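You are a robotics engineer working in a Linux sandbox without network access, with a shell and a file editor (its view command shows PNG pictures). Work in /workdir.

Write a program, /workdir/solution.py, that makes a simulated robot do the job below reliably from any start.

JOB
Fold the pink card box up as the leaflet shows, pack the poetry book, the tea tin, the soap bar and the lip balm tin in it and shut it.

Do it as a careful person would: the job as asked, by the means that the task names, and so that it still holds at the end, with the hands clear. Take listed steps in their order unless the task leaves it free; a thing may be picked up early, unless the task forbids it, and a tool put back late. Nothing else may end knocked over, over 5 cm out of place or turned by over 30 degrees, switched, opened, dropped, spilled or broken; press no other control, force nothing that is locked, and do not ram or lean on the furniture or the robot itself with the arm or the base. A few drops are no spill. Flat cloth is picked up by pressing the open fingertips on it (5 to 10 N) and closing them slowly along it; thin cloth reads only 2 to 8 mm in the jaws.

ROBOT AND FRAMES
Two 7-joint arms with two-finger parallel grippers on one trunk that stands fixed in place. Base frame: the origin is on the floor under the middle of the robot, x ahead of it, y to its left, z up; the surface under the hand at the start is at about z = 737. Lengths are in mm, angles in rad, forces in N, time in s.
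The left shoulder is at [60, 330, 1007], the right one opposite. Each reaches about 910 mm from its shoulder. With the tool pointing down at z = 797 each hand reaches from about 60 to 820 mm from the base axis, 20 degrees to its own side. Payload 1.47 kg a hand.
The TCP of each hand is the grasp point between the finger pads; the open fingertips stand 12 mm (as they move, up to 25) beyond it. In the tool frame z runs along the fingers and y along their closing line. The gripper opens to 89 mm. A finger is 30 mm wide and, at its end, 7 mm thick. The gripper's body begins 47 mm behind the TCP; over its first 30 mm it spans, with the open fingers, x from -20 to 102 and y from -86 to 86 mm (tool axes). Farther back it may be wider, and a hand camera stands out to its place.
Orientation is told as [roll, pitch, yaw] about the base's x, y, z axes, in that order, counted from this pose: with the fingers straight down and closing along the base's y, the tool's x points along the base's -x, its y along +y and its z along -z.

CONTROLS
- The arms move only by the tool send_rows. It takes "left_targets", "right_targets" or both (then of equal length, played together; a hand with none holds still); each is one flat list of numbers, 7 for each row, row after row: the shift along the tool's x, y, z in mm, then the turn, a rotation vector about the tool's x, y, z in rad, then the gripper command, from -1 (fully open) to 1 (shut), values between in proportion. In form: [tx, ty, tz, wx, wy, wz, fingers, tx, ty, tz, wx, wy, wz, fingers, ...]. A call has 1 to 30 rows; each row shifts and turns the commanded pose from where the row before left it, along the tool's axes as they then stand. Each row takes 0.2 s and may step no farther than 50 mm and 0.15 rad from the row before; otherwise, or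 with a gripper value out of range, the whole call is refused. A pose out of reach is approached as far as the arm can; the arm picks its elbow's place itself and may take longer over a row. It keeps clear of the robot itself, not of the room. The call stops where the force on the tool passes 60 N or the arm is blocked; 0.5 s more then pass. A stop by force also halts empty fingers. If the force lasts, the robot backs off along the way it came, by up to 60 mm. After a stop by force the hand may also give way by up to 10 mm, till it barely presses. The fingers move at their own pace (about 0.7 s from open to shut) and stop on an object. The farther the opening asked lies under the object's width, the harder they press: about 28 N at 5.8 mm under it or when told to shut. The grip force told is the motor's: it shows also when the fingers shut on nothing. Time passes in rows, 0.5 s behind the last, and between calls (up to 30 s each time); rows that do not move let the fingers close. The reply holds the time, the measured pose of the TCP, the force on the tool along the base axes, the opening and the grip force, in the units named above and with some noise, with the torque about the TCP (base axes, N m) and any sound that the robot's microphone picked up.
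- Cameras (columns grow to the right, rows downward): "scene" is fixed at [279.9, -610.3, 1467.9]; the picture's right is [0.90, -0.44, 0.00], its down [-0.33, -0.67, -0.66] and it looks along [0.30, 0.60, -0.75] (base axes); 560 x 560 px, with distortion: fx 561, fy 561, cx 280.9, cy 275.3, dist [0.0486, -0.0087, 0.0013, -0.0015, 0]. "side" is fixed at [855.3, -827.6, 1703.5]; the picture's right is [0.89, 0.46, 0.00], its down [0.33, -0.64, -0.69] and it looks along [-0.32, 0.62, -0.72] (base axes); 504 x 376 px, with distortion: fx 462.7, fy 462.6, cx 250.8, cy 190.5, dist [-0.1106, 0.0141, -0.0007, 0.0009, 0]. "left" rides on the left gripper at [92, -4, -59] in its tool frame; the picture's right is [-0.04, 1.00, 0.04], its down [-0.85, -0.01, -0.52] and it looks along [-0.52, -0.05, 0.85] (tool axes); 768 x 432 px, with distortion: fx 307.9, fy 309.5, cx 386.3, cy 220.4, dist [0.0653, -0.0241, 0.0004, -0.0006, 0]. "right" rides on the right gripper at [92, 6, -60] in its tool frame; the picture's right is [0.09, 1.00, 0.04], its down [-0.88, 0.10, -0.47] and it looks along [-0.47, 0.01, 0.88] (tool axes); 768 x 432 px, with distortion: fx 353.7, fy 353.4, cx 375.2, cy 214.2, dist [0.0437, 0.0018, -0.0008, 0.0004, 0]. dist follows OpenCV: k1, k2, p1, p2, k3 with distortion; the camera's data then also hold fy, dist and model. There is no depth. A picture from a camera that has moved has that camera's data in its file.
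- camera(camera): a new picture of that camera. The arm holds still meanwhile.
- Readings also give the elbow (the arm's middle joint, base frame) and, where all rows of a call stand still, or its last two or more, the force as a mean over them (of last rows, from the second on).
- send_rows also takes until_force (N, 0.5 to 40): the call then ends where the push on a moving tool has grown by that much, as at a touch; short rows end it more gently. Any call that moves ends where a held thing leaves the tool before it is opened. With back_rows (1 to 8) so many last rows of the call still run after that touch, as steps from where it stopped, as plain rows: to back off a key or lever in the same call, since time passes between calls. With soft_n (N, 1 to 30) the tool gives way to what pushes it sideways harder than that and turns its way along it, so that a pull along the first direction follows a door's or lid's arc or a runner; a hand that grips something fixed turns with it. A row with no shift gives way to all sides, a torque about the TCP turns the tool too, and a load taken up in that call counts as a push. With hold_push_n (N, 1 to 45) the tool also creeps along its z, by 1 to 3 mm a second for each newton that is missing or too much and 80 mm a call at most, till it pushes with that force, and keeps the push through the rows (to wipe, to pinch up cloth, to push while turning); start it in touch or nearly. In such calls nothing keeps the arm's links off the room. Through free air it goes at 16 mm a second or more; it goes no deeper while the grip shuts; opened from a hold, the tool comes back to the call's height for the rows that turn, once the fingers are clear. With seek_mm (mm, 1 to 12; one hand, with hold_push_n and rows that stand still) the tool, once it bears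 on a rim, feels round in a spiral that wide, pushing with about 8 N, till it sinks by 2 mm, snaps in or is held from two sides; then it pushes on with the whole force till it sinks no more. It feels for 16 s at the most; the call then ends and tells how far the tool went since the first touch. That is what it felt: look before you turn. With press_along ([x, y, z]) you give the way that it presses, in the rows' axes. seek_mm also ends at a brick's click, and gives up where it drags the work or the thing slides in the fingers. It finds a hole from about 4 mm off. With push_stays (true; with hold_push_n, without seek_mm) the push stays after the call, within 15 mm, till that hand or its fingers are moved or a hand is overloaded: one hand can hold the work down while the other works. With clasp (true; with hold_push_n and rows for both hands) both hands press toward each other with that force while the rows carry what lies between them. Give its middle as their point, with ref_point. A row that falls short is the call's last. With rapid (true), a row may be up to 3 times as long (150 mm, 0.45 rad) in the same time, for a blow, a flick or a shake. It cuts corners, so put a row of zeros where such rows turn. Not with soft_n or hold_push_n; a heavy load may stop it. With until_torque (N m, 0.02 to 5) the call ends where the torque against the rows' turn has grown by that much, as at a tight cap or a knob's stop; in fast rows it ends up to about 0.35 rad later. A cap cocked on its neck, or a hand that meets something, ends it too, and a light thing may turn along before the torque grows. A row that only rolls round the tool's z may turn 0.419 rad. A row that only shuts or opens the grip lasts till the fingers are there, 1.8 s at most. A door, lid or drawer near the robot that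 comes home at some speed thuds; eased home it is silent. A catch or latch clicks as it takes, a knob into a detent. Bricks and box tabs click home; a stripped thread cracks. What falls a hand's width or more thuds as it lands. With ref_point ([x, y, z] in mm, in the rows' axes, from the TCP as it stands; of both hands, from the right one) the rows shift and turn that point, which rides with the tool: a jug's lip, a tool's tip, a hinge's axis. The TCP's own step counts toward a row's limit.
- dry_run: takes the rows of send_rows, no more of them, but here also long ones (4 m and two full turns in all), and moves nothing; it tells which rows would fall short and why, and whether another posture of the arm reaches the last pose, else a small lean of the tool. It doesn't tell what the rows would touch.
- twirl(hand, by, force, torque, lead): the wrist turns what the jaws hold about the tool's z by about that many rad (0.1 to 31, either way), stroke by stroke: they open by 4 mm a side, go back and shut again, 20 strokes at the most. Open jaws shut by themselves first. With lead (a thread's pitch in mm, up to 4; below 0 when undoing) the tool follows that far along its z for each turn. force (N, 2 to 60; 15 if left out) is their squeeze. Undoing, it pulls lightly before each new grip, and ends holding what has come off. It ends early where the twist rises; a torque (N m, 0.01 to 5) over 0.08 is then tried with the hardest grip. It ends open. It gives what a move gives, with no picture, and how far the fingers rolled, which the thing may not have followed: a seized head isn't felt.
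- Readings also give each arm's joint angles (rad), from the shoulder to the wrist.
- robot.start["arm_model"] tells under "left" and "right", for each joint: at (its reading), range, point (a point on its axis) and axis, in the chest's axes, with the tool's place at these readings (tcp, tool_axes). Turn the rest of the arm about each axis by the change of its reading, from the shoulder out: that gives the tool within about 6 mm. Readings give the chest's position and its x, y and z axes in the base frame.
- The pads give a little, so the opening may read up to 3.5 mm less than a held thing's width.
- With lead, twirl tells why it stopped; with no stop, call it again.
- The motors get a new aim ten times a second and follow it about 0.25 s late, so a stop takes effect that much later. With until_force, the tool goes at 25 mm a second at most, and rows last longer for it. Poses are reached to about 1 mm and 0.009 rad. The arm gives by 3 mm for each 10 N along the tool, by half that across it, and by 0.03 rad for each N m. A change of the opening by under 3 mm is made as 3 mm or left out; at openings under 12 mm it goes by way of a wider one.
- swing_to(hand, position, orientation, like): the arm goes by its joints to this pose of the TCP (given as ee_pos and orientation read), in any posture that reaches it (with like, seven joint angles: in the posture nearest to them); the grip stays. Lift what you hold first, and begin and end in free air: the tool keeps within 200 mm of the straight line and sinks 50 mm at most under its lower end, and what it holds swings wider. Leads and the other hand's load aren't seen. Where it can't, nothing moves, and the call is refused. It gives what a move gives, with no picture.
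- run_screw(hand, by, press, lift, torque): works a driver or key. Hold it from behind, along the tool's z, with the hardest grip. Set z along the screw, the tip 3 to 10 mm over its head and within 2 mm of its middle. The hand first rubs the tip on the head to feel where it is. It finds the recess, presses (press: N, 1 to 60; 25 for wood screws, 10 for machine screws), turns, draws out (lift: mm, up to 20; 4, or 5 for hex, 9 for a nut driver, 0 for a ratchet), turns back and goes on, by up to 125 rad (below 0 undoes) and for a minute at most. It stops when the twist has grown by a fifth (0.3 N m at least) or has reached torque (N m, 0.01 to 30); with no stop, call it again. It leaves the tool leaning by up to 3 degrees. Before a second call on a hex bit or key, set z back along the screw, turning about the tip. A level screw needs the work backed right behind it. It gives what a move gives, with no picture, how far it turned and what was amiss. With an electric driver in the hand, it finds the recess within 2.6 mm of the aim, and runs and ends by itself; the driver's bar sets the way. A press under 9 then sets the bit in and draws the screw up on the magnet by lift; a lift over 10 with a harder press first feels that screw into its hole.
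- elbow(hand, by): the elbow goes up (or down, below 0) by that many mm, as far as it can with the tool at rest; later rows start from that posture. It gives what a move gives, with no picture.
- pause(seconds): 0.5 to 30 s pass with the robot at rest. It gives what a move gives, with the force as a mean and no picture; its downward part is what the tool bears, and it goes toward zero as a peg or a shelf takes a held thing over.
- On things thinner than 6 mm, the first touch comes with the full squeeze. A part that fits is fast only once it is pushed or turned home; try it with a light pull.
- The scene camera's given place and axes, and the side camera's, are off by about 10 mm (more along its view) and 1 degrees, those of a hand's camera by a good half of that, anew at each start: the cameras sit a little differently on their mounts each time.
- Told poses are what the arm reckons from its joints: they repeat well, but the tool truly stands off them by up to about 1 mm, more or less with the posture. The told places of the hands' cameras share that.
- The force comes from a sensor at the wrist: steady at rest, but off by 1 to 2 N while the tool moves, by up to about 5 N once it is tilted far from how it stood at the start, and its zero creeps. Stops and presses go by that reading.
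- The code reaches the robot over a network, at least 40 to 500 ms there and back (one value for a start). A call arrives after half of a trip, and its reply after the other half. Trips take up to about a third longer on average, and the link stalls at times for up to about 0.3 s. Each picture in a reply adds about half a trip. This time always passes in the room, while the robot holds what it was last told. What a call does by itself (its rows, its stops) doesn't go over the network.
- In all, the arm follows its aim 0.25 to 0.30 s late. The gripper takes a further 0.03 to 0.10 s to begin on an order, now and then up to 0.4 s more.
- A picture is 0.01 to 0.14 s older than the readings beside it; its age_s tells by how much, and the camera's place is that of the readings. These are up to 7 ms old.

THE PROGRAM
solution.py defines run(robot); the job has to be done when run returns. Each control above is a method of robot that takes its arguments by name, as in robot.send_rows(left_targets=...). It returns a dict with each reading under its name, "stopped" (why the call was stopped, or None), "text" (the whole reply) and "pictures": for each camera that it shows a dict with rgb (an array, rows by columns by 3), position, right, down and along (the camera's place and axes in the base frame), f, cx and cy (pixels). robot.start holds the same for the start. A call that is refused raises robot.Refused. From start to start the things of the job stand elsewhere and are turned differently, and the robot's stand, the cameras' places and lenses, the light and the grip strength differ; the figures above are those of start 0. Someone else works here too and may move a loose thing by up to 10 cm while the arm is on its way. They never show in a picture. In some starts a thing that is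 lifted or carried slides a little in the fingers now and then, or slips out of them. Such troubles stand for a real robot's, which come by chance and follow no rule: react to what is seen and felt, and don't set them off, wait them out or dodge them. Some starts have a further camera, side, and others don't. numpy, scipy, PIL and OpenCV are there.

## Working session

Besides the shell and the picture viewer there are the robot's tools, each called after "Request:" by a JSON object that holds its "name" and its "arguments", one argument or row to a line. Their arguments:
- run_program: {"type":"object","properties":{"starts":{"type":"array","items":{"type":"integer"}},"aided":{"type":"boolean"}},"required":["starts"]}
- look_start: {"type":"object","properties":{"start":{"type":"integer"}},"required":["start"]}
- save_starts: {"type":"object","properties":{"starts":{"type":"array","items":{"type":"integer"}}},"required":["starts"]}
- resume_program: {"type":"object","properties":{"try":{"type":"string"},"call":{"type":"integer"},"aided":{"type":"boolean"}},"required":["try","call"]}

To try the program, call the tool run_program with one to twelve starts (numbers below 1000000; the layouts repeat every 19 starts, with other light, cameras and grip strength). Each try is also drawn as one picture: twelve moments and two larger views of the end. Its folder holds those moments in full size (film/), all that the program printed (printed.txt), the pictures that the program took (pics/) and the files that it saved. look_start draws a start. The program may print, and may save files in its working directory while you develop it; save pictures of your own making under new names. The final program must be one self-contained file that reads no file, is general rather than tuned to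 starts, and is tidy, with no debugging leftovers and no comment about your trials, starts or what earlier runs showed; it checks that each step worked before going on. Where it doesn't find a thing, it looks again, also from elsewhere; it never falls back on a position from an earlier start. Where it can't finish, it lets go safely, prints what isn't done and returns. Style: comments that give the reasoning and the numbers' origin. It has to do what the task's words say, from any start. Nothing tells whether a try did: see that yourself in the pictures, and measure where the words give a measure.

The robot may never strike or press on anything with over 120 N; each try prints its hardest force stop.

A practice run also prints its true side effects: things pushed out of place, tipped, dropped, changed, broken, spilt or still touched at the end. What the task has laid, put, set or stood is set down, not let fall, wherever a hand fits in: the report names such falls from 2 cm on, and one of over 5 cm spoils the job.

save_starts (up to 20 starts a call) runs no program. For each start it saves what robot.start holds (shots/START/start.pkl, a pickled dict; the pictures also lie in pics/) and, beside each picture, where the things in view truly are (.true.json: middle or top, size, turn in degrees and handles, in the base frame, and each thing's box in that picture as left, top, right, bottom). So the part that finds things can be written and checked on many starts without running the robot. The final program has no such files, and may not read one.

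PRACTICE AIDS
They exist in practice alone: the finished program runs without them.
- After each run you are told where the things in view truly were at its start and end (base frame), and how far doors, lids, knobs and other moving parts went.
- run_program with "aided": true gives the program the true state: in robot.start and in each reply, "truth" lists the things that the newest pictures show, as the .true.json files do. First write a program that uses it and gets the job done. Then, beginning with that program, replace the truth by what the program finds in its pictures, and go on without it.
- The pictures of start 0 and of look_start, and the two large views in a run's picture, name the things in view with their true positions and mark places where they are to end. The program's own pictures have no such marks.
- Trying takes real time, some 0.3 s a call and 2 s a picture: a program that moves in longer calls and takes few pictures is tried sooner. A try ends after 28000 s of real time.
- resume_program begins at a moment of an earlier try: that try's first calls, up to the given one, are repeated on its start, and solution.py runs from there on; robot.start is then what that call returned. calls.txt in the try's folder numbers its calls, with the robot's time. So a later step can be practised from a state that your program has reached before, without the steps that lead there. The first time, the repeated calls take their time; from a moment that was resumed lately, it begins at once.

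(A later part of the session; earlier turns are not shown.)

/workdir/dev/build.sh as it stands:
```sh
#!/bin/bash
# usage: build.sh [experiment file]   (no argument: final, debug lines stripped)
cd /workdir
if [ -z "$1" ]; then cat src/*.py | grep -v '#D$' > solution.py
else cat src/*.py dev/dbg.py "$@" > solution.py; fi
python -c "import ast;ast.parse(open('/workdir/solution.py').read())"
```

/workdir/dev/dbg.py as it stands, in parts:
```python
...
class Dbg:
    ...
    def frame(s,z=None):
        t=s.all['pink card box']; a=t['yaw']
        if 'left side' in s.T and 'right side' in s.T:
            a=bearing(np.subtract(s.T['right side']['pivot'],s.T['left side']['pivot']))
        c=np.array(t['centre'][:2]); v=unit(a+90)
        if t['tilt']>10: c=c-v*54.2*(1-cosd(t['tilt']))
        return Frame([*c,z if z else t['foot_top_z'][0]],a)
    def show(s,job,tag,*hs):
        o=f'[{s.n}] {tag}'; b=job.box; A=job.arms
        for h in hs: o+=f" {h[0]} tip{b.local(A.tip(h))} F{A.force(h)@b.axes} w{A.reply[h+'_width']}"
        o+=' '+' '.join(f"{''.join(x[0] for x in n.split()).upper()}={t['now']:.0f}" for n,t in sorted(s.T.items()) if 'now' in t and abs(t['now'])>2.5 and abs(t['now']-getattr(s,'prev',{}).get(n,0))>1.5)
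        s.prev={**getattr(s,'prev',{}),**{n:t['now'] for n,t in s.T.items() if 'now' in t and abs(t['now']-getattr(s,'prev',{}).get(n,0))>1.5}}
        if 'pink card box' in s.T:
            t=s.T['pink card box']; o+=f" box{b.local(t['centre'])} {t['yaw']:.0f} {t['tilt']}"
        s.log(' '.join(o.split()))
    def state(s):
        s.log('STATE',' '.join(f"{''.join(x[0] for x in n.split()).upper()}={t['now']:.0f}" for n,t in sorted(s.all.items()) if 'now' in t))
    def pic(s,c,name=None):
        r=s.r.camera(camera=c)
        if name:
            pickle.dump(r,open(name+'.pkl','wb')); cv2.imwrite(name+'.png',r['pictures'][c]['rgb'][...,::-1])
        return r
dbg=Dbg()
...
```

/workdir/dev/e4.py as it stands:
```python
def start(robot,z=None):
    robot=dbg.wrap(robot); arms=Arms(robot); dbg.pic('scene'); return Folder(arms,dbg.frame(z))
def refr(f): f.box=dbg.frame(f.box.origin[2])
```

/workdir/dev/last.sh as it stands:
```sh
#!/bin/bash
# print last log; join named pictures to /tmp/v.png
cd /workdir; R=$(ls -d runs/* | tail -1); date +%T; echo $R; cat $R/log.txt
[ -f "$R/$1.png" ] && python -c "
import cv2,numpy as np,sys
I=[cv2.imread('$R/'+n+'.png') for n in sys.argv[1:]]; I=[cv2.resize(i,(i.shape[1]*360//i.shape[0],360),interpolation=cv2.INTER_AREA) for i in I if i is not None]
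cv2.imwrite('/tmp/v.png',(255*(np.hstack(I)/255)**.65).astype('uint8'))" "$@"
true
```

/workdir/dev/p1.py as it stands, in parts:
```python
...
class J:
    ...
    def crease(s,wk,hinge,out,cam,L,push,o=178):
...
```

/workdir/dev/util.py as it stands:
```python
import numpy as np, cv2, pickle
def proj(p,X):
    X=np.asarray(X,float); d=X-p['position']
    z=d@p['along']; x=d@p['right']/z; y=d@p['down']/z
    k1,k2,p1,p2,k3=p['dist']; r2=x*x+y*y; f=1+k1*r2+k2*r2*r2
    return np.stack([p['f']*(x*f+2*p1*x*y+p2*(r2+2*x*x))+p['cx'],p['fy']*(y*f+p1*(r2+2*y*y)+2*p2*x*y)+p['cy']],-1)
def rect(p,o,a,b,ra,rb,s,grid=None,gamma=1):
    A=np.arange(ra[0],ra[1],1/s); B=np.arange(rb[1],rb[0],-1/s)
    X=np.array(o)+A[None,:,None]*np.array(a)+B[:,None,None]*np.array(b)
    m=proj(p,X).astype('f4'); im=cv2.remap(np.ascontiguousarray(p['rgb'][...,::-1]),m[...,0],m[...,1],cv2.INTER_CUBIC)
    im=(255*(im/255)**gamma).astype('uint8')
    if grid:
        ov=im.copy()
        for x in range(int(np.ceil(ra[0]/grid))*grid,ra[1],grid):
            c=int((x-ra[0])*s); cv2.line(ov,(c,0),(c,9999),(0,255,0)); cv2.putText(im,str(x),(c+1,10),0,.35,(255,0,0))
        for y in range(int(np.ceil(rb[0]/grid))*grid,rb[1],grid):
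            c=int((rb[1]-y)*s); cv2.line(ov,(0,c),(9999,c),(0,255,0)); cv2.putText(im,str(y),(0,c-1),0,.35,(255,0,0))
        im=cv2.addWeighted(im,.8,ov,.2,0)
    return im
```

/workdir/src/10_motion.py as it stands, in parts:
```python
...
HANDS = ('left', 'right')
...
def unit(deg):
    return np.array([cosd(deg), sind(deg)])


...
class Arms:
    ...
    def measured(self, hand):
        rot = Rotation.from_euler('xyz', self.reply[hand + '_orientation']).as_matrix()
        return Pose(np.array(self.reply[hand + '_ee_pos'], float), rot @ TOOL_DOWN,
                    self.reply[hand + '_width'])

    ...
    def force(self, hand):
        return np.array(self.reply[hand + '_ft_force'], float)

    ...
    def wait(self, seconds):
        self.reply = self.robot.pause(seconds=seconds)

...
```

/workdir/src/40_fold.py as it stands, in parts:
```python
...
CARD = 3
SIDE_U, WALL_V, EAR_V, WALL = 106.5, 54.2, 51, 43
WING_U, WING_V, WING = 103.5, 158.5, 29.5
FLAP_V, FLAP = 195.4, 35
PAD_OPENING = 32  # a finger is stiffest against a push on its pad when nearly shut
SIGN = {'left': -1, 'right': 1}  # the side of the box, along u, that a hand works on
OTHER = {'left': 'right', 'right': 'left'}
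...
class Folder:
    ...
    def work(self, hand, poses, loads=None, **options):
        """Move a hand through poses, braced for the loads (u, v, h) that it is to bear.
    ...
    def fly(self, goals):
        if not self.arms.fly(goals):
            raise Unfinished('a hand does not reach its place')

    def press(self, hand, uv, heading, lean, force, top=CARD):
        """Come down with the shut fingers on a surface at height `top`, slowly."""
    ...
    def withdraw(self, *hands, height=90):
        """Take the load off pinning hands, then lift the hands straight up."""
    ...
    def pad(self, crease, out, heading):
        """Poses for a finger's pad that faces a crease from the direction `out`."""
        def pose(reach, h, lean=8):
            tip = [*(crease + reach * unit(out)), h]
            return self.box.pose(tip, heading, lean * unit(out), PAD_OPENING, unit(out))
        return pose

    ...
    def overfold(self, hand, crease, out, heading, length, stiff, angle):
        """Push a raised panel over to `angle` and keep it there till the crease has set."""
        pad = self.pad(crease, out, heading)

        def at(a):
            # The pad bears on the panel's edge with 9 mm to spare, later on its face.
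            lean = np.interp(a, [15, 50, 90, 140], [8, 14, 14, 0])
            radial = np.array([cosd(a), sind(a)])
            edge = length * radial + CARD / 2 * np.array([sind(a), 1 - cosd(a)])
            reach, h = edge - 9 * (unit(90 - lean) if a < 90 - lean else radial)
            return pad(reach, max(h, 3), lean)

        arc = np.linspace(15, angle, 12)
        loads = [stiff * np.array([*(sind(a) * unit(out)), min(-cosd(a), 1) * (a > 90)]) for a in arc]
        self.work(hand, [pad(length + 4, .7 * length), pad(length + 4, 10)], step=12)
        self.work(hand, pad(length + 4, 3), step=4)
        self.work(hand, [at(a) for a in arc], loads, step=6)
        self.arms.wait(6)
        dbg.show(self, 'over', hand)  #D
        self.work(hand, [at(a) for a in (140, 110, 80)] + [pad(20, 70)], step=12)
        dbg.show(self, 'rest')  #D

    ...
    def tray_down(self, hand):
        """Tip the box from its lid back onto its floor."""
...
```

Request:
{"name": "resume_program", "arguments": {
  "try": "runs/033_start14",
  "call": 145,
  "aided": true
}}

```text
start 14: the program ran to its end; ended at 378 s after 19 calls; force stops 0; side effects: none; picture: runs/034_start14/film.png
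truly, at the start (base frame, mm): pink card box middle [434.0, 17.0, 733.0], turned -95.0 degrees; poetry book middle [488.0, -271.0, 740.0], turned -93.0 degrees; pink card box inside top [435.0, 17.0, 735.0], turned -95.0 degrees; tea tin middle [659.0, 208.0, 740.0], turned 95.0 degrees; soap bar middle [429.0, 266.0, 740.0], turned -145.0 degrees; lip balm tin middle [322.0, -209.0, 740.0], turned -20.0 degrees; pink card box right back ear middle [497.0, -117.0, 733.0], turned to 0.0 degrees (shut 90.0, open 0.0); pink card box right lid wing middle [571.0, -113.0, 733.0], turned to 0.0 degrees (shut 90.0, open 0.0); small bulb middle [466.0, -440.0, 756.0], turned -142.0 degrees; pink card box right side middle [422.0, -110.0, 733.0], turned to 0.0 degrees (shut 90.0, open 0.0); pink card box left side middle [445.0, 145.0, 733.0], turned to 0.0 degrees (shut 90.0, open 0.0); pink card box left back ear middle [520.0, 138.0, 733.0], turned to 0.0 degrees (shut 90.0, open 0.0); pink card box left front ear middle [368.0, 152.0, 733.0], turned to -0.0 degrees (shut 90.0, open 0.0); battery middle [493.0, -475.0, 749.0], turned -142.0 degrees; pink card box right front ear middle [345.0, -103.0, 733.0], turned to -0.0 degrees (shut 90.0, open 0.0); pink card box left lid wing middle [592.0, 121.0, 733.0], turned to 0.0 degrees (shut 90.0, open 0.0)
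truly, at the end (base frame, mm): pink card box middle [429.0, 20.0, 733.0], turned -94.0 degrees; poetry book middle [488.0, -271.0, 740.0], turned -93.0 degrees; pink card box inside top [431.0, 20.0, 735.0], turned -94.0 degrees; tea tin middle [659.0, 208.0, 740.0], turned 95.0 degrees; soap bar middle [429.0, 266.0, 740.0], turned -145.0 degrees; lip balm tin middle [322.0, -209.0, 740.0], turned -20.0 degrees; pink card box right front ear middle [373.0, -55.0, 754.0], turned to 89.6 degrees (shut 90.0, open 0.0); pink card box right side middle [422.0, -86.0, 755.0], turned to 90.6 degrees (shut 90.0, open 0.0); pink card box wall top middle [378.0, 24.0, 776.0], turned to 91.2 degrees (shut 90.0, open 0.0); pink card box front wall middle [375.0, 24.0, 755.0], turned to 89.3 degrees (shut 90.0, open 0.0); pink card box inner wall middle [382.0, 23.0, 755.0], turned to 87.8 degrees (shut 90.0, open 0.0); pink card box right back ear middle [475.0, -65.0, 754.0], turned to 86.7 degrees (shut 90.0, open 0.0); pink card box right lid wing middle [534.0, -89.0, 809.0], turned to 93.3 degrees (shut 90.0, open 0.0); pink card box back wall middle [499.0, 15.0, 748.0], turned to 43.6 degrees (shut 90.0, open 0.0); pink card box left front ear middle [384.0, 103.0, 755.0], turned to 89.5 degrees (shut 90.0, open 0.0); pink card box lid middle [550.0, 12.0, 797.0], turned to -0.0 degrees (shut 90.0, open 0.0)
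truly, parts that move: pink card box right back ear turns from 90 (shut) to 0 (open) degrees: 0 at the start, 0 to 89.5 on the way, 86.7 at the end; pink card box right lid wing turns from 90 (shut) to 0 (open) degrees: 0 at the start, 0 to 158.6 on the way, 93.3 at the end; pink card box right side turns from 90 (shut) to 0 (open) degrees: 0 at the start, 0 to 90.6 on the way, 90.6 at the end; pink card box left side turns from 90 (shut) to 0 (open) degrees: 0 at the start, 0 to 90.6 on the way, 89.7 at the end; pink card box left back ear turns from 90 (shut) to 0 (open) degrees: 0 at the start, 0 to 89.5 on the way, 86.4 at the end; pink card box left front ear turns from 90 (shut) to 0 (open) degrees: -0 at the start, -0 to 89.6 on the way, 89.5 at the end; pink card box right front ear turns from 90 (shut) to 0 (open) degrees: -0 at the start, -0 to 89.6 on the way, 89.6 at the end; pink card box left lid wing turns from 90 (shut) to 0 (open) degrees: 0 at the start, 0 to 161.9 on the way, 95.3 at the end
```

```bash
cd /workdir && dev/last.sh s h w
```

```text
21:49:01
runs/034_start14
[5] over r tip[ 54.1 155.5 5.7] F[-1.2 0.8 8.7] w32.9 BW=46 LBE=86 LLW=95 LS=90 LF=172 RBE=87 RLW=93 RS=91 WT=91 box[ 0. 17.2 40.4] -94 47
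[6] rest LFE=90 LF=102 box[ 0. 17.2 40.4] -94 47
  fly miss {'left': np.float64(22.0)}
[14] down r tip[106.8 17.6 24.1] F[ 0.2 -0.1 1. ] w2.9 BW=44 FW=89 IW=88 RFE=90 box[0.2 0.2 3.4] -94 1
[16] rest box[-0.7 -0.9 1.4] -94 0
STATE BW=44 FW=89 IW=88 LBE=86 LFE=90 LLW=95 LS=90 L=-0 LF=102 RBE=87 RFE=90 RLW=93 RS=91 WT=91
```

View /tmp/v.png

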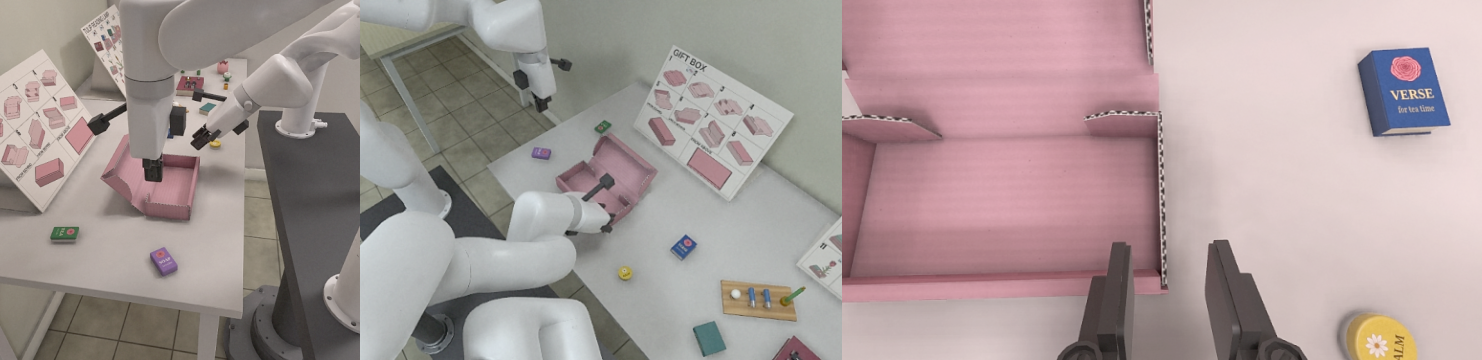

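```bash
cd /workdir
cat >> src/40_fold.py <<'E'

    def shut(self, hand):
        k = SIGN[hand]

        def behind(wall, below, off=0):
            """The fingers' front edge on the lid's top corner, `below` their tips."""
            v, h = (FLAP_V - WALL_V) * unit(wall) + [WALL_V + 17 + off, CARD / 2] - below * unit(80)
            return self.box.pose([38 * k, v, h], 90, (0, 10))

        def on_lid(slope, reach):
            """The tips' front edge on the lid, `reach` from its hinge, with the back wall upright."""
            v, h = [WALL_V, WALL + CARD / 2] + reach * unit(180 - slope) + CARD / 2 * unit(90 - slope)
            return self.box.pose([38 * k, v + 15, h], 90)

        self.fly({hand: behind(44, -40, 15), OTHER[hand]: self.box.pose([-55 * k, -64, 90], 270, (-12 * k, 2))})
        self.pins[OTHER[hand]] = self.press(OTHER[hand], (-55 * k, -64), 270, (-12 * k, 2), 28, WALL + CARD), 28
        self.work(hand, behind(44, 35, 15), step=20)
        for a in ((44, 35), (60, 30), (80, 26), (98, 24)):
            self.work(hand, behind(*a), step=8)
            dbg.show(self, f'{a}', hand)  #D
        for a in ((70, 74), (60, 68), (50, 63), (42, 63), (35, 65), (28, 68), (23, 70), (19, 72), (15, 74), (8, 76), (0, 78)):
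            self.work(hand, on_lid(*a), [0, *3 * unit(90 - a[0])], step=5, settle=1)
            dbg.show(self, f'{a}', hand)  #D
            if self.arms.force(hand)[2] > 20: return
        self.work(hand, on_lid(0, 78), [0, 0, 15], step=3, settle=1)
        dbg.show(self, 'home', hand)  #D
E
cat > dev/e2.py <<'E'
def run(robot):
    f=start(robot,731.6)
    try:
        f.fly({'right':f.box.pose([100,-30,200],90),'left':f.box.pose([-150,-60,150],270)})
        f.shut('right'); dbg.pic('scene','s'); dbg.pic('left','h'); f.arms.wait(4); f.withdraw('right',height=150); dbg.show(f,'rel'); f.withdraw('left',height=150); f.arms.wait(10); dbg.pic('right','w'); dbg.pic('scene'); dbg.show(f,'end')
    finally: dbg.state()
E
dev/build.sh dev/e4.py dev/e2.py
```

```text
(no output)
```

Request:
{"name": "resume_program", "arguments": {
  "try": "runs/034_start14",
  "call": 164,
  "aided": true
}}

```text
start 14: the program ran to its end; ended at 440 s after 33 calls; force stops 0; side effects: none; picture: runs/035_start14/film.png
truly, at the start (base frame, mm): pink card box middle [434.0, 17.0, 733.0], turned -95.0 degrees; poetry book middle [488.0, -271.0, 740.0], turned -93.0 degrees; pink card box inside top [435.0, 17.0, 735.0], turned -95.0 degrees; tea tin middle [659.0, 208.0, 740.0], turned 95.0 degrees; soap bar middle [429.0, 266.0, 740.0], turned -145.0 degrees; lip balm tin middle [322.0, -209.0, 740.0], turned -20.0 degrees; pink card box right back ear middle [497.0, -117.0, 733.0], turned to 0.0 degrees (shut 90.0, open 0.0); pink card box right lid wing middle [571.0, -113.0, 733.0], turned to 0.0 degrees (shut 90.0, open 0.0); small bulb middle [466.0, -440.0, 756.0], turned -142.0 degrees; pink card box right side middle [422.0, -110.0, 733.0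], turned to 0.0 degrees (shut 90.0, open 0.0); pink card box left side middle [445.0, 145.0, 733.0], turned to 0.0 degrees (shut 90.0, open 0.0); pink card box left back ear middle [520.0, 138.0, 733.0], turned to 0.0 degrees (shut 90.0, open 0.0); pink card box left front ear middle [368.0, 152.0, 733.0], turned to -0.0 degrees (shut 90.0, open 0.0); battery middle [493.0, -475.0, 749.0], turned -142.0 degrees; pink card box right front ear middle [345.0, -103.0, 733.0], turned to -0.0 degrees (shut 90.0, open 0.0); pink card box left lid wing middle [592.0, 121.0, 733.0], turned to 0.0 degrees (shut 90.0, open 0.0)
truly, at the end (base frame, mm): pink card box middle [428.0, 20.0, 733.0], turned -94.0 degrees; poetry book middle [488.0, -271.0, 740.0], turned -93.0 degrees; pink card box inside top [429.0, 19.0, 735.0], turned -94.0 degrees; tea tin middle [659.0, 208.0, 740.0], turned 95.0 degrees; soap bar middle [429.0, 266.0, 740.0], turned -145.0 degrees; lip balm tin middle [322.0, -209.0, 740.0], turned -20.0 degrees; pink card box lid flap middle [465.0, 17.0, 853.0], turned to 101.8 degrees (shut 90.0, open 0.0); pink card box lid middle [494.0, 14.0, 814.0], turned to 54.9 degrees (shut 90.0, open 0.0); pink card box right lid wing middle [471.0, -85.0, 812.0], turned to 93.3 degrees (shut 90.0, open 0.0); pink card box wall top middle [377.0, 23.0, 776.0], turned to 91.3 degrees (shut 90.0, open 0.0); pink card box left lid wing middle [487.0, 116.0, 812.0], turned to 95.0 degrees (shut 90.0, open 0.0); pink card box inner wall middle [381.0, 23.0, 755.0], turned to 87.8 degrees (shut 90.0, open 0.0); pink card box front wall middle [373.0, 24.0, 755.0], turned to 89.3 degrees (shut 90.0, open 0.0); pink card box right side middle [420.0, -86.0, 755.0],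 turned to 90.5 degrees (shut 90.0, open 0.0); pink card box right back ear middle [473.0, -66.0, 754.0], turned to 87.3 degrees (shut 90.0, open 0.0); pink card box left side middle [436.0, 126.0, 755.0], turned to 89.7 degrees (shut 90.0, open 0.0)
truly, parts that move: pink card box right back ear turns from 90 (shut) to 0 (open) degrees: 0 at the start, 0 to 90.1 on the way, 87.3 at the end; pink card box right lid wing turns from 90 (shut) to 0 (open) degrees: 0 at the start, 0 to 93.3 on the way, 93.3 at the end; pink card box right side turns from 90 (shut) to 0 (open) degrees: 0 at the start, 0 to 90.6 on the way, 90.5 at the end; pink card box left side turns from 90 (shut) to 0 (open) degrees: 0 at the start, 0 to 89.7 on the way, 89.7 at the end; pink card box left back ear turns from 90 (shut) to 0 (open) degrees: 0 at the start, 0 to 88.5 on the way, 87.2 at the end; pink card box left front ear turns from 90 (shut) to 0 (open) degrees: -0 at the start, -0 to -0 on the way, -0 at the end; pink card box right front ear turns from 90 (shut) to 0 (open) degrees: -0 at the start, -0 to 89.6 on the way, 89.6 at the end; pink card box left lid wing turns from 90 (shut) to 0 (open) degrees: 0 at the start, 0 to 95.3 on the way, 95 at the end
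```

```bash
cd /workdir && dev/last.sh s h w
```

```text
21:53:29
runs/035_start14
  fly miss {'right': np.float64(2.7)}
[7] press l tip[-55.3 -64.7 46.3] F[ 0.4 0.2 24. ] w0.0 BW=44 FW=89 IW=88 LBE=86 LS=90 LF=102 RFE=90 RLW=93 WT=91 box[0. 0. 1.4] -94 0
[9] (44, 35) r tip[ 38.7 167.2 63.5] F[-0.2 -0.2 -0.9] w0.0 RBE=87 box[0. 0. 1.4] -94 0
[10] (60, 30) r tip[ 37.9 136.7 93. ] F[-0.1 0.4 -0.6] w0.0 BW=59 box[0. 0. 1.4] -94 0
[11] (80, 26) r tip[ 38.1 91.2 113.5] F[-0.5 0.6 -1. ] w0.0 BW=76 LBE=88 L=4 RBE=89 box[0. 0. 2.4] -94 1
[12] (98, 24) r tip[ 37.8 47.5 117.5] F[-0.8 1.3 -0.3] w0.0 BW=91 LLW=95 L=12 box[0. 0. 4.4] -94 3
[13] (70, 74) r tip[ 38.1 43.1 113.6] F[0.8 2.5 0.8] w0.0 L=20 box[0. 0. 2.4] -94 1
[14] (60, 68) r tip[ 37.3 34.6 103.1] F[-0.4 0.8 1.6] w0.0 L=30 box[0. 0. 1.4] -94 0
[15] (50, 63) r tip[37. 27.8 92.6] F[-0.8 1.6 1.5] w0.0 L=40 box[0. 0. 1.4] -94 0
[16] (42, 63) r tip[37.5 21.7 86.4] F[-1.1 1.1 2. ] w0.0 L=49 box[0. 0. 1.4] -94 0
[17] (35, 65) r tip[37.7 15.7 80.7] F[-0.7 2.6 0.8] w0.0 L=56 box[0. 0. 1.4] -94 0
[18] (28, 68) r tip[37.8 8.5 76.1] F[-0.3 1.6 0.4] w0.0 L=63 box[0. 0. 1.4] -94 0
[19] (23, 70) r tip[37.5 3.8 71.4] F[0.2 0.7 0.5] w0.0 L=68 box[0. 0. 1.4] -94 0
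[20] (19, 72) r tip[37.8 0.5 67.6] F[-0.8 0.2 0.5] w0.0 L=72 box[ 0.1 -1. 1.4] -94 0
[21] (15, 74) r tip[38. -3.8 63.3] F[-1. 0.5 0.5] w0.0 L=76 box[ 0.1 -1. 1.4] -94 0
[22] (8, 76) r tip[37.2 -6.8 55.1] F[-0.3 0.4 0.5] w0.0 L=82 RS=90 box[ 0.1 -1. 1.4] -94 0
[23] (0, 78) r tip[37.4 -9.2 45.1] F[-0.5 1.3 1.9] w0.0 L=90 box[ 0.1 -1. 1.4] -94 0
[24] home r tip[ 38.6 -11. 42.1] F[-0.6 -0.2 7.8] w0.0 L=94 box[ 0.1 -1. 1.4] -94 0
[28] rel L=55 box[ 0.1 -1. 1.4] -94 0
[33] end box[ 0.1 -1. 1.4] -94 0
STATE BW=52 FW=89 IW=88 LBE=87 LLW=95 LS=90 L=55 LF=102 RBE=87 RFE=90 RLW=93 RS=90 WT=91
```

View /tmp/v.png

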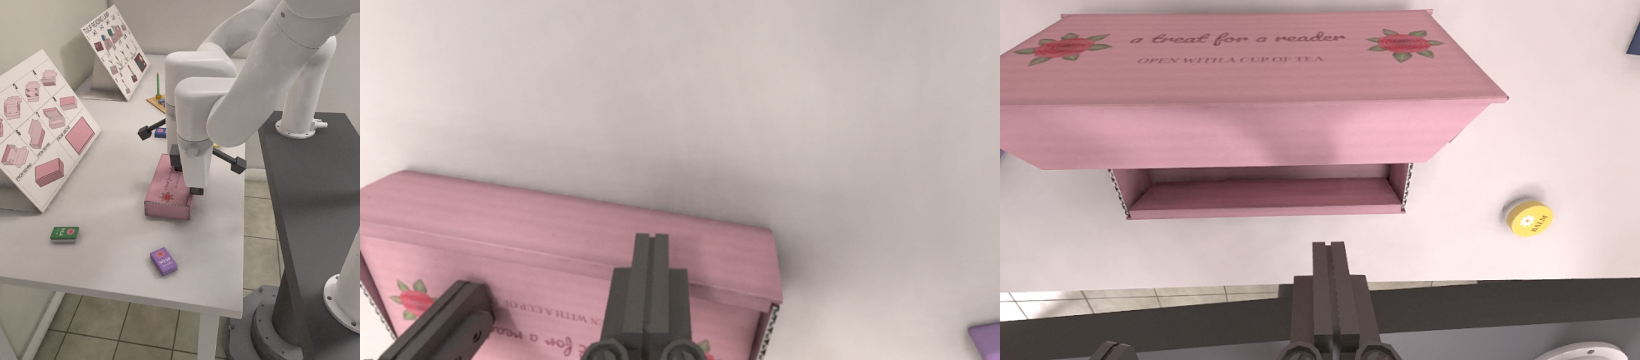

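```bash
cd /workdir
python - <<'E'
s=open('src/40_fold.py').read()
s=s[:s.index("        for a in ((70, 74)")]+'''        lid = lambda *way: self.work(hand, [on_lid(*a) for a in way], [[0, *150 / a[1] * unit(90 - a[0])] for a in way], step=5, settle=1)
        lid((70, 72), (60, 58), (50, 42), (42, 36), (32, 38))
        dbg.show(self, '32', hand)  #D
        front = OTHER[hand]
        self.work(front, self.pins.pop(front)[0], step=6)
        fence = lambda v, h: self.box.pose([-55 * k, v - 15, h + 1.5], 270, (-12 * k, 0))
        self.work(front, [fence(-52, 49), fence(-62, 49)], step=6)
        lid((25, 39))
        dbg.show(self, '25', hand)  #D
        for v in (-50, -46, -42):
            self.work(front, fence(v, 49), step=3, settle=1)
            dbg.show(self, f'v{v}', *HANDS)  #D
        for a in ((20, 40), (16, 40), (13, 41)):
            lid(a)
            dbg.show(self, f'{a}', *HANDS)  #D
        self.work(front, [fence(-62, 50), fence(-75, 90)], step=10)
        dbg.show(self, 'away', hand)  #D
        for a in ((8, 55), (4, 70), (0, 80)):
            lid(a)
            dbg.show(self, f'{a}', hand)  #D
        self.work(hand, on_lid(0, 80), [0, 0, 15], step=3, settle=1)
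        dbg.show(self, 'home', hand)  #D
'''
s=s.replace("-55 * k, -64","-55 * k, -66")
open('src/40_fold.py','w').write(s)
E
cat > dev/e2.py <<'E'
def run(robot):
    f=start(robot,731.6)
    try:
        f.pins['left']=(f.arms.measured('left'),0)
        f.overfold('right', np.array([55, FLAP_V]), 90, 0, FLAP, 7, 152); f.pins={}; f.withdraw(*HANDS,height=130)
        f.fly({'left':f.box.pose([-220,0,200])}); f.tray_down('right'); refr(f)
        f.fly({'right':f.box.pose([100,-30,200],90),'left':f.box.pose([-150,-60,150],270)})
        f.shut('right'); dbg.pic('scene','s'); dbg.pic('left','h'); f.arms.wait(10); f.withdraw('right',height=150); dbg.show(f,'rel'); f.arms.wait(10); dbg.pic('right','w'); dbg.pic('scene'); dbg.show(f,'end')
    finally: dbg.state()
E
dev/build.sh dev/e4.py dev/e2.py
```

```text
(no output)
```

Request:
{"name": "resume_program", "arguments": {
  "try": "runs/033_start14",
  "call": 145,
  "aided": true
}}

```text
start 14: the program ran to its end; ended at 445 s after 47 calls; force stops 0; side effects: reader box flap is still touched; picture: runs/036_start14/film.png
truly, at the start (base frame, mm): pink card box middle [434.0, 17.0, 733.0], turned -95.0 degrees; poetry book middle [488.0, -271.0, 740.0], turned -93.0 degrees; pink card box inside top [435.0, 17.0, 735.0], turned -95.0 degrees; tea tin middle [659.0, 208.0, 740.0], turned 95.0 degrees; soap bar middle [429.0, 266.0, 740.0], turned -145.0 degrees; lip balm tin middle [322.0, -209.0, 740.0], turned -20.0 degrees; pink card box right back ear middle [497.0, -117.0, 733.0], turned to 0.0 degrees (shut 90.0, open 0.0); pink card box right lid wing middle [571.0, -113.0, 733.0], turned to 0.0 degrees (shut 90.0, open 0.0); small bulb middle [466.0, -440.0, 756.0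], turned -142.0 degrees; pink card box right side middle [422.0, -110.0, 733.0], turned to 0.0 degrees (shut 90.0, open 0.0); pink card box left side middle [445.0, 145.0, 733.0], turned to 0.0 degrees (shut 90.0, open 0.0); pink card box left back ear middle [520.0, 138.0, 733.0], turned to 0.0 degrees (shut 90.0, open 0.0); pink card box left front ear middle [368.0, 152.0, 733.0], turned to -0.0 degrees (shut 90.0, open 0.0); battery middle [493.0, -475.0, 749.0], turned -142.0 degrees; pink card box right front ear middle [345.0, -103.0, 733.0], turned to -0.0 degrees (shut 90.0, open 0.0); pink card box left lid wing middle [592.0, 121.0, 733.0], turned to 0.0 degrees (shut 90.0, open 0.0)
truly, at the end (base frame, mm): pink card box middle [378.0, 21.0, 733.0], turned -99.0 degrees; poetry book middle [488.0, -271.0, 740.0], turned -93.0 degrees; tea tin middle [659.0, 208.0, 740.0], turned 95.0 degrees; soap bar middle [429.0, 266.0, 740.0], turned -145.0 degrees; lip balm tin middle [322.0, -209.0, 740.0], turned -20.0 degrees; pink card box lid flap middle [344.0, 26.0, 805.0], turned to 92.6 degrees (shut 90.0, open 0.0); pink card box left lid wing middle [400.0, 119.0, 786.0], turned to 95.1 degrees (shut 90.0, open 0.0); pink card box wall top middle [328.0, 29.0, 776.0], turned to 91.3 degrees (shut 90.0, open 0.0); pink card box lid middle [394.0, 18.0, 798.0], turned to 69.3 degrees (shut 90.0, open 0.0); pink card box inner wall middle [332.0, 28.0, 755.0], turned to 87.8 degrees (shut 90.0, open 0.0); pink card box front wall middle [324.0, 29.0, 755.0], turned to 89.3 degrees (shut 90.0, open 0.0); pink card box left side middle [395.0, 126.0, 755.0], turned to 89.7 degrees (shut 90.0, open 0.0); pink card box left back ear middle [441.0, 94.0, 755.0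], turned to 89.0 degrees (shut 90.0, open 0.0); pink card box right lid wing middle [369.0, -80.0, 786.0], turned to 93.2 degrees (shut 90.0, open 0.0); pink card box back wall middle [434.0, 12.0, 755.0], turned to 83.3 degrees (shut 90.0, open 0.0); pink card box right side middle [362.0, -84.0, 755.0], turned to 90.5 degrees (shut 90.0, open 0.0)
truly, parts that move: pink card box right back ear turns from 90 (shut) to 0 (open) degrees: 0 at the start, 0 to 90.1 on the way, 89.1 at the end; pink card box right lid wing turns from 90 (shut) to 0 (open) degrees: 0 at the start, 0 to 93.3 on the way, 93.2 at the end; pink card box right side turns from 90 (shut) to 0 (open) degrees: 0 at the start, 0 to 90.6 on the way, 90.5 at the end; pink card box left side turns from 90 (shut) to 0 (open) degrees: 0 at the start, 0 to 89.7 on the way, 89.7 at the end; pink card box left back ear turns from 90 (shut) to 0 (open) degrees: 0 at the start, 0 to 90.1 on the way, 89 at the end; pink card box left front ear turns from 90 (shut) to 0 (open) degrees: -0 at the start, -0 to -0 on the way, -0 at the end; pink card box right front ear turns from 90 (shut) to 0 (open) degrees: -0 at the start, -0 to -0 on the way, -0 at the end; pink card box left lid wing turns from 90 (shut) to 0 (open) degrees: 0 at the start, 0 to 95.3 on the way, 95.1 at the end
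```

```bash
cd /workdir && dev/last.sh s h w
```

```text
22:02:59
runs/036_start14
[5] over r tip[ 54.5 155.9 12.4] F[-0.2 1.9 2.2] w32.4 BW=46 FW=89 LBE=86 LLW=95 LS=90 LF=157 RBE=87 RLW=93 RS=91 WT=91 box[ 0. 17.2 40.4] -94 47
[6] rest LF=92 box[ 0. 17.2 40.4] -94 47
  fly miss {'left': np.float64(21.3)}
[14] down r tip[106.3 17.1 24.2] F[-0.3 0.1 1.2] w2.9 BW=44 box[-0.8 0.1 3.4] -94 1
[16] rest box[0.2 0.2 1.4] -94 0
[20] press l tip[-55.6 -65.8 46.3] F[-0.7 -0.6 26.6] w0.0 box[0. 0. 1.4] -94 0
[22] (44, 35) r tip[ 38. 166.7 64.4] F[-0.3 -0.3 -0.9] w0.0 box[0. 0. 1.4] -94 0
[23] (60, 30) r tip[ 38. 136.3 93.3] F[-0.1 0.2 -1.3] w0.0 BW=59 box[0. 0. 1.4] -94 0
[24] (80, 26) r tip[ 38.6 91.6 114. ] F[ 0.2 0. -1.2] w0.0 BW=76 LBE=88 L=4 RBE=89 box[0. 0. 2.4] -94 1
[25] (98, 24) r tip[ 38.8 47.5 118. ] F[-0.3 1.8 0.2] w0.0 BW=91 LBE=90 L=12 box[0. 0. 4.4] -94 3
[26] 32 r tip[38.1 37.1 65. ] F[-1.7 2.3 2.2] w0.0 L=58 box[0. 0. 1.4] -94 0
[29] 25 r tip[38.7 32.8 61.2] F[-0.4 -0.3 3.2] w0.0 L=65 box[ 0.1 -2. 1.4] -95 0
[30] v-50 l tip[-54.5 -65. 49.1] F[-0.1 -0.9 -0.7] w0.0 r tip[38.7 32.8 61. ] F[-0.4 0.1 2.9] w0.0 LF=94 box[ 0.1 -2. 1.4] -95 0
[31] v-46 l tip[-55. -61.2 49. ] F[ 0.3 -0.9 -0.8] w0.0 r tip[38.7 33.2 61.2] F[-0.5 0.5 3.3] w0.0 LF=100 box[ 0.1 -1. 1.4] -95 0
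[32] v-42 l tip[-55. -57.3 49.2] F[-0.4 -1.3 -1. ] w0.0 r tip[38.7 33.7 61.4] F[-0.3 0.6 3.5] w0.0 LF=105 box[ 0.1 -1. 1.4] -96 0
[33] (20, 40) l tip[-54.7 -57.1 49.5] F[ 0.2 -0.7 -0.8] w0.0 r tip[39. 31.3 59. ] F[-0.4 0.8 3.5] w0.0 L=68 box[ 0.1 -2. 1.4] -96 0
[34] (16, 40) l tip[-54.9 -57.4 49.3] F[ 0.2 -1. -0.9] w0.0 r tip[38.8 30.2 56.2] F[-0.3 0.6 3.9] w0.0 L=73 LF=103 box[ 0.1 -2. 1.4] -97 0
[35] (13, 41) l tip[-54.8 -57.4 49.2] F[ 0.1 -1.1 -1.1] w0.0 r tip[39.5 28.7 54.6] F[0.1 0.6 4.5] w0.0 L=76 box[ 0.1 -2. 1.4] -97 0
[36] away r tip[39.3 27.7 53.2] F[-0.1 -0.4 2.5] w0.0 L=78 LF=98 box[ 0.2 -3. 1.4] -97 0
[37] (8, 55) r tip[38.6 14.3 52.7] F[-0.8 -0.6 1.8] w0.0 box[ 0.1 -16. 1.4] -98 0
[38] (4, 70) r tip[39.3 -1.3 50.2] F[-0.5 0.4 1.7] w0.0 L=82 LF=96 box[ 0.1 -30.1 1.4] -98 0
[39] (0, 80) r tip[ 38.8 -11.2 46. ] F[-0.8 0.2 3.1] w0.0 L=89 LF=92 box[ -0.3 -39.1 1.4] -98 0
[40] home r tip[ 38.6 -11.1 45.2] F[-0.7 0.1 13.6] w0.0 L=91 box[ -0.3 -39.1 1.4] -98 0
[44] rel BW=83 IW=88 L=69 box[ 1.7 -52. 1.4] -99 0
[47] end box[ 1.7 -52. 1.4] -99 0
STATE BW=83 FW=89 IW=88 LBE=89 LLW=95 LS=90 L=69 LF=93 RBE=89 RLW=93 RS=90 WT=91
```

```bash
cd /workdir
python - <<'E'
s=open('src/40_fold.py').read()
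s=s[:s.index("    def shut(")]+'''    def shut(self, hand):
        k, front = SIGN[hand], OTHER[hand]
        hinge = np.array([WALL_V, WALL + CARD / 2])

        def behind(wall, below, off=0):
            """The fingers' front edge on the lid's top corner, `below` their tips."""
            v, h = (FLAP_V - WALL_V) * unit(wall) + [WALL_V + 17 + off, CARD / 2] - below * unit(80)
            return self.box.pose([30 * k, v, h], 90, (0, 10))

        def on_lid(slope, reach, lean):
            """The tips' front edge on the lid, `reach` from its hinge, with the back wall upright."""
            v, h = hinge + reach * unit(180 - slope) + CARD / 2 * unit(90 - slope) + 15 * unit(-lean)
            return self.box.pose([30 * k, v, h], 90, (0, lean))

        def on_flap(slope, bend, off=0):
            """The tips' rear edge on the flap, 22 mm from its crease."""
            way = 180 - slope + bend
            v, h = hinge + LID * unit(180 - slope) + 22 * unit(way) + (CARD / 2 + off) * unit(way - 90)
            return self.box.pose([-20 * k, *([v, h] - 15 * unit(8))], 270, (0, -8))

        rim = (-20 * k, -66)
        self.fly({hand: behind(44, -60, 15), front: self.box.pose([*rim, 90], 270, (0, -21))})
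        self.pins[front] = self.press(front, rim, 270, (0, -21), 28, WALL + CARD - 9.3), 28
        self.work(hand, behind(44, 35, 15), step=20)
        self.work(hand, [behind(*a) for a in ((44, 35), (60, 30), (80, 26), (98, 24))], step=10)
        dbg.show(self, 'up', *HANDS)  #D
        for a in ((75, 72, 12), (66, 52, 16), (57, 34, 20), (48, 22, 25), (36, 22, 25)):
            self.work(hand, on_lid(*a), [0, *130 / a[1] * unit(115 - a[0])], step=6, settle=1)
            dbg.show(self, f'{a}', hand)  #D
        self.work(hand, on_lid(33, 22, 33), [0, 1, 20], step=4, settle=1)
        dbg.show(self, 'pinned', hand)  #D
        touch = self.pins.pop(front)[0]
        self.pins[hand] = on_lid(33, 22, 33), 20
        self.work(front, [touch, self.box.pose([-20 * k, -72, 50], 270, (0, -21))], step=6)
        self.work(front, [self.box.pose([-20 * k, -105, 70], 270, (0, -15))], step=20)
        self.pins[hand] = on_lid(25, 22, 25), 20
        self.work(front, [self.box.pose([-20 * k, -105, 105], 270, (0, -8)), on_flap(25, 45, 18)], step=15, settle=1)
        dbg.show(self, 'before', *HANDS)  #D
        for a in ((25, 50), (25, 70), (25, 90), (24, 109), (21, 109), (18, 107), (15, 105)):
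            self.pins[hand] = on_lid(a[0], 22, a[0]), 20
            self.work(front, on_flap(*a), [0, *np.interp(a[1], [45, 95], [0, 6]) * unit(90 - a[0] + a[1])], step=4, settle=1)
            dbg.show(self, f'{a}', *HANDS)  #D
        self.pins[hand] = on_lid(10, 22, 10), 25
        self.work(front, on_flap(15, 105, 15), step=6)
        dbg.show(self, 'off', *HANDS)  #D
        self.work(front, [self.box.pose([-20 * k, -72, 85], 270, (0, -8)), self.box.pose([-75 * k, -36, 85], 270, (-15 * k, -8))], step=20)
        dbg.show(self, 'over', *HANDS)  #D
        self.press(front, (-75 * k, -36), 270, (-15 * k, -8), 12, WALL + CARD)
'''
s=s.replace("FLAP_V, FLAP = 195.4, 35","LID, FLAP_V, FLAP = 98.4, 195.4, 35")
s=s.replace("for a in (140, 110, 80)] + [pad(20, 70)]","for a in np.linspace(angle, .5 * angle, 4)] + [pad(.8 * length, 70)]")
open('src/40_fold.py','w').write(s)
s=open('dev/e2.py').read().replace("7, 152","4.5, 90").replace("f.withdraw('right',height=150)","f.withdraw(*HANDS,height=170)")
open('dev/e2.py','w').write(s)
E
dev/build.sh dev/e4.py dev/e2.py
```

```text
(no output)
```

Request:
{"name": "resume_program", "arguments": {
  "try": "runs/033_start14",
  "call": 145,
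  "aided": true
}}

```text
start 14: the program ran to its end; ended at 449 s after 50 calls; force stops 0; side effects: none; picture: runs/037_start14/film.png
truly, at the start (base frame, mm): pink card box middle [434.0, 17.0, 733.0], turned -95.0 degrees; poetry book middle [488.0, -271.0, 740.0], turned -93.0 degrees; pink card box inside top [435.0, 17.0, 735.0], turned -95.0 degrees; tea tin middle [659.0, 208.0, 740.0], turned 95.0 degrees; soap bar middle [429.0, 266.0, 740.0], turned -145.0 degrees; lip balm tin middle [322.0, -209.0, 740.0], turned -20.0 degrees; pink card box right back ear middle [497.0, -117.0, 733.0], turned to 0.0 degrees (shut 90.0, open 0.0); pink card box right lid wing middle [571.0, -113.0, 733.0], turned to 0.0 degrees (shut 90.0, open 0.0); small bulb middle [466.0, -440.0, 756.0], turned -142.0 degrees; pink card box right side middle [422.0, -110.0, 733.0], turned to 0.0 degrees (shut 90.0, open 0.0); pink card box left side middle [445.0, 145.0, 733.0], turned to 0.0 degrees (shut 90.0, open 0.0); pink card box left back ear middle [520.0, 138.0, 733.0], turned to 0.0 degrees (shut 90.0, open 0.0); pink card box left front ear middle [368.0, 152.0, 733.0], turned to -0.0 degrees (shut 90.0, open 0.0); battery middle [493.0, -475.0, 749.0], turned -142.0 degrees; pink card box right front ear middle [345.0, -103.0, 733.0], turned to -0.0 degrees (shut 90.0, open 0.0); pink card box left lid wing middle [592.0, 121.0, 733.0], turned to 0.0 degrees (shut 90.0, open 0.0)
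truly, at the end (base frame, mm): pink card box middle [428.0, 20.0, 733.0], turned -94.0 degrees; poetry book middle [488.0, -271.0, 740.0], turned -93.0 degrees; tea tin middle [659.0, 208.0, 740.0], turned 95.0 degrees; soap bar middle [429.0, 266.0, 740.0], turned -145.0 degrees; lip balm tin middle [322.0, -209.0, 740.0], turned -20.0 degrees; pink card box lid middle [435.0, 20.0, 777.0], turned to 91.9 degrees (shut 90.0, open 0.0); pink card box left lid wing middle [440.0, 120.0, 762.0], turned to 95.2 degrees (shut 90.0, open 0.0); pink card box wall top middle [377.0, 24.0, 776.0], turned to 91.3 degrees (shut 90.0, open 0.0); pink card box back wall middle [483.0, 16.0, 755.0], turned to 86.9 degrees (shut 90.0, open 0.0); pink card box left side middle [436.0, 126.0, 755.0], turned to 89.7 degrees (shut 90.0, open 0.0); pink card box lid flap middle [385.0, 23.0, 761.0], turned to 87.3 degrees (shut 90.0, open 0.0); pink card box right lid wing middle [425.0, -81.0, 762.0], turned to 93.2 degrees (shut 90.0, open 0.0); pink card box inner wall middle [381.0, 24.0, 755.0], turned to 87.8 degrees (shut 90.0, open 0.0); pink card box front wall middle [374.0, 24.0, 755.0], turned to 89.3 degrees (shut 90.0, open 0.0); pink card box left back ear middle [485.0, 98.0, 755.0], turned to 89.3 degrees (shut 90.0, open 0.0); pink card box right side middle [420.0, -86.0, 755.0], turned to 90.4 degrees (shut 90.0, open 0.0)
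truly, parts that move: pink card box right back ear turns from 90 (shut) to 0 (open) degrees: 0 at the start, 0 to 90.1 on the way, 89.4 at the end; pink card box right lid wing turns from 90 (shut) to 0 (open) degrees: 0 at the start, 0 to 93.3 on the way, 93.2 at the end; pink card box right side turns from 90 (shut) to 0 (open) degrees: 0 at the start, 0 to 90.6 on the way, 90.4 at the end; pink card box left side turns from 90 (shut) to 0 (open) degrees: 0 at the start, 0 to 89.7 on the way, 89.7 at the end; pink card box left back ear turns from 90 (shut) to 0 (open) degrees: 0 at the start, 0 to 90.1 on the way, 89.3 at the end; pink card box left front ear turns from 90 (shut) to 0 (open) degrees: -0 at the start, -0 to -0 on the way, -0 at the end; pink card box right front ear turns from 90 (shut) to 0 (open) degrees: -0 at the start, -0 to -0 on the way, -0 at the end; pink card box left lid wing turns from 90 (shut) to 0 (open) degrees: 0 at the start, 0 to 95.3 on the way, 95.2 at the end
```

```bash
cd /workdir && dev/last.sh s h w
```

```text
22:06:19
runs/037_start14
[5] over r tip[ 54.6 180.8 30.8] F[ 0.4 3.7 -2.1] w32.9 BW=46 FW=89 LBE=86 LLW=95 LS=90 LF=90 RBE=87 RLW=93 RS=91 WT=91 box[ 0. 17.2 40.4] -94 47
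[6] rest LF=51 box[ 0. 17.2 40.4] -94 47
  fly miss {'left': np.float64(22.4)}
[14] down r tip[106.5 16.9 24.1] F[-0.2 -0.4 -0.8] w2.9 BW=44 box[0.2 0.2 3.4] -94 1
[16] rest box[0.2 0.2 1.4] -94 0
[20] press l tip[-20.8 -66.6 40.6] F[ 0.3 1.1 23.8] w0.0 box[0. 0. 2.4] -94 1
[22] up l tip[-20.7 -69.1 40.2] F[-0.3 -3.6 25.6] w0.0 r tip[ 31.1 47.9 117.8] F[-0. 1.9 -0.3] w0.0 BW=91 LBE=90 L=9 RBE=90 box[0. 0. 6.4] -94 5
[23] (75, 72, 12) r tip[ 31. 50.8 110.9] F[-0.3 1.5 0.6] w0.0 L=12 box[0. 0. 3.4] -94 2
[24] (66, 52, 16) r tip[30.6 48. 88.4] F[0.1 2.1 2.7] w0.0 L=24 box[0. 0. 1.4] -94 0
[25] (57, 34, 20) r tip[30.5 50.2 69.3] F[-0.8 2.6 5. ] w0.0 L=32 box[0. 0. 1.4] -94 0
[26] (48, 22, 25) r tip[30.6 52.8 56.8] F[0.7 2.7 7.7] w0.0 L=40 box[0. 0. 1.4] -94 0
[27] (36, 22, 25) r tip[30.4 49.8 53. ] F[-0.1 1.9 7.5] w0.0 L=52 box[0. 0. 1.4] -94 0
[28] pinned r tip[30.5 47.9 49.4] F[-1.3 2.5 20.1] w0.0 L=57 box[0. 0. 1.4] -94 0
[31] before l tip[-20.5 -76.9 95.6] F[0.2 0.1 0.1] w0.0 r tip[30.6 48.4 48.1] F[-0.6 1.2 18.9] w0.0 L=65 box[0. 0. 1.4] -94 0
[32] (25, 50) l tip[-19.9 -70.2 76.7] F[0.5 0.3 0.1] w0.0 r tip[30.6 48.3 48. ] F[-0.5 0.8 20.8] w0.0 box[0. 0. 1.4] -94 0
[33] (25, 70) l tip[-20.4 -66.8 70. ] F[ 1. -2.4 1.2] w0.0 r tip[30.6 48.2 47.9] F[-0.8 4.2 19.4] w0.0 LF=64 box[0. 0. 1.4] -94 0
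[34] (25, 90) l tip[-20.5 -60.6 64.6] F[-0.1 -5.1 1.7] w0.0 r tip[30.6 48.1 47.9] F[-1.6 6.1 18.4] w0.0 LF=88 box[0. 0. 1.4] -94 0
[35] (24, 109) l tip[-20.2 -53.6 62. ] F[ 0.2 -5.8 1. ] w0.0 r tip[30.7 48.3 48. ] F[-0.4 7.2 20.1] w0.0 LF=110 box[0. 0. 1.4] -94 0
[36] (21, 109) l tip[-20.4 -53.7 57.1] F[-0.4 -5.7 0.9] w0.0 r tip[30.8 47.9 47.6] F[-0.3 6. 20.3] w0.0 L=69 LF=112 box[0. 0. 1.4] -94 0
[37] (18, 107) l tip[-20.4 -54.7 52.6] F[-0.1 -4.5 0.2] w0.0 r tip[30.8 47.7 47.4] F[-0.4 6.6 19.9] w0.0 L=72 box[0. 0. 1.4] -95 0
[38] (15, 105) l tip[-20.4 -56. 47.1] F[-0.2 -4.2 0.5] w0.0 r tip[30.8 47.2 47. ] F[-0.4 7.1 18.7] w0.0 L=75 LF=110 box[ 0.1 -1. 1.4] -95 0
[39] off l tip[-19.9 -71.6 47.1] F[0.5 0.4 0.1] w0.0 r tip[30.9 47.4 46.6] F[-0.4 0.7 25.4] w0.0 L=81 LF=96 box[ 0.1 -1. 1.4] -95 0
[40] over l tip[-75.3 -35. 86.3] F[ 0.3 -0.2 -0.4] w0.0 r tip[30.8 47.3 46.6] F[-0.7 0.8 25.2] w0.0 box[ 0.1 -1. 1.4] -95 0
[42] press l tip[-75.8 -36.3 47.9] F[-1.3 -1.9 10.5] w0.0 L=90 LF=90 box[ 0.1 -1. 1.4] -95 0
[47] rel BW=87 IW=88 LF=87 box[-0.9 -2.1 1.4] -94 0
[50] end box[-0.9 -2.1 1.4] -94 0
STATE BW=87 FW=89 IW=88 LBE=89 LLW=95 LS=90 L=92 LF=87 RBE=89 RLW=93 RS=90 WT=91
```

```bash
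cd /workdir
cp src/40_fold.py dev/40_fold_v1.py
cat > /tmp/lay.py <<'E'
import sys,json,pickle,glob; sys.path.insert(0,'dev')
from util import *
H=[(0,-146),(101.5,-146),(104.5,-104),(137.5,-105),(148,-85),(148,79),(137.5,99),(103.5,97),(133,142),(133,175),(103.5,188),(97,195.4),(86,230.2),(0,230.2)]
O=np.array(H+[(-u,v) for u,v in H[::-1]])
T=[]
for n in range(19):
    s=pickle.load(open(f'shots/{n}/start.pkl','rb')); th={}
    for f in glob.glob(f'shots/{n}/pics/*.true.json'): th.update({t['name']:t for t in json.load(open(f))['things']})
    z=th['pink card box']['foot_top_z'][0]; sc=.3
    im=rect(s['pictures']['scene'],(0,0,z),(0,-1,0),(1,0,0),(-600,600),(50,1000),sc,gamma=.7)
    px=lambda x,y:(int((600-y)*sc),int((1000-x)*sc))
    cv2.polylines(im,[np.array([px(395+v,-u) for u,v in O])],True,(255,0,0)); cv2.circle(im,px(437,0),int(214*sc),(0,160,0))
    for k in ('poetry book','tea tin','soap bar','lip balm tin'):
        if k in th: cv2.circle(im,px(*th[k]['centre'][:2]),10,(0,0,255))
    cv2.putText(im,f"{n} {th['pink card box']['yaw']:.0f}",(2,14),0,.5,(0,255,255),2); T.append(im)
T.append(T[0]*0)
cv2.imwrite('/tmp/v.png',np.vstack([np.hstack(T[i:i+5]) for i in range(0,20,5)]))
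E
python /tmp/lay.py
```

```text
(no output)
```

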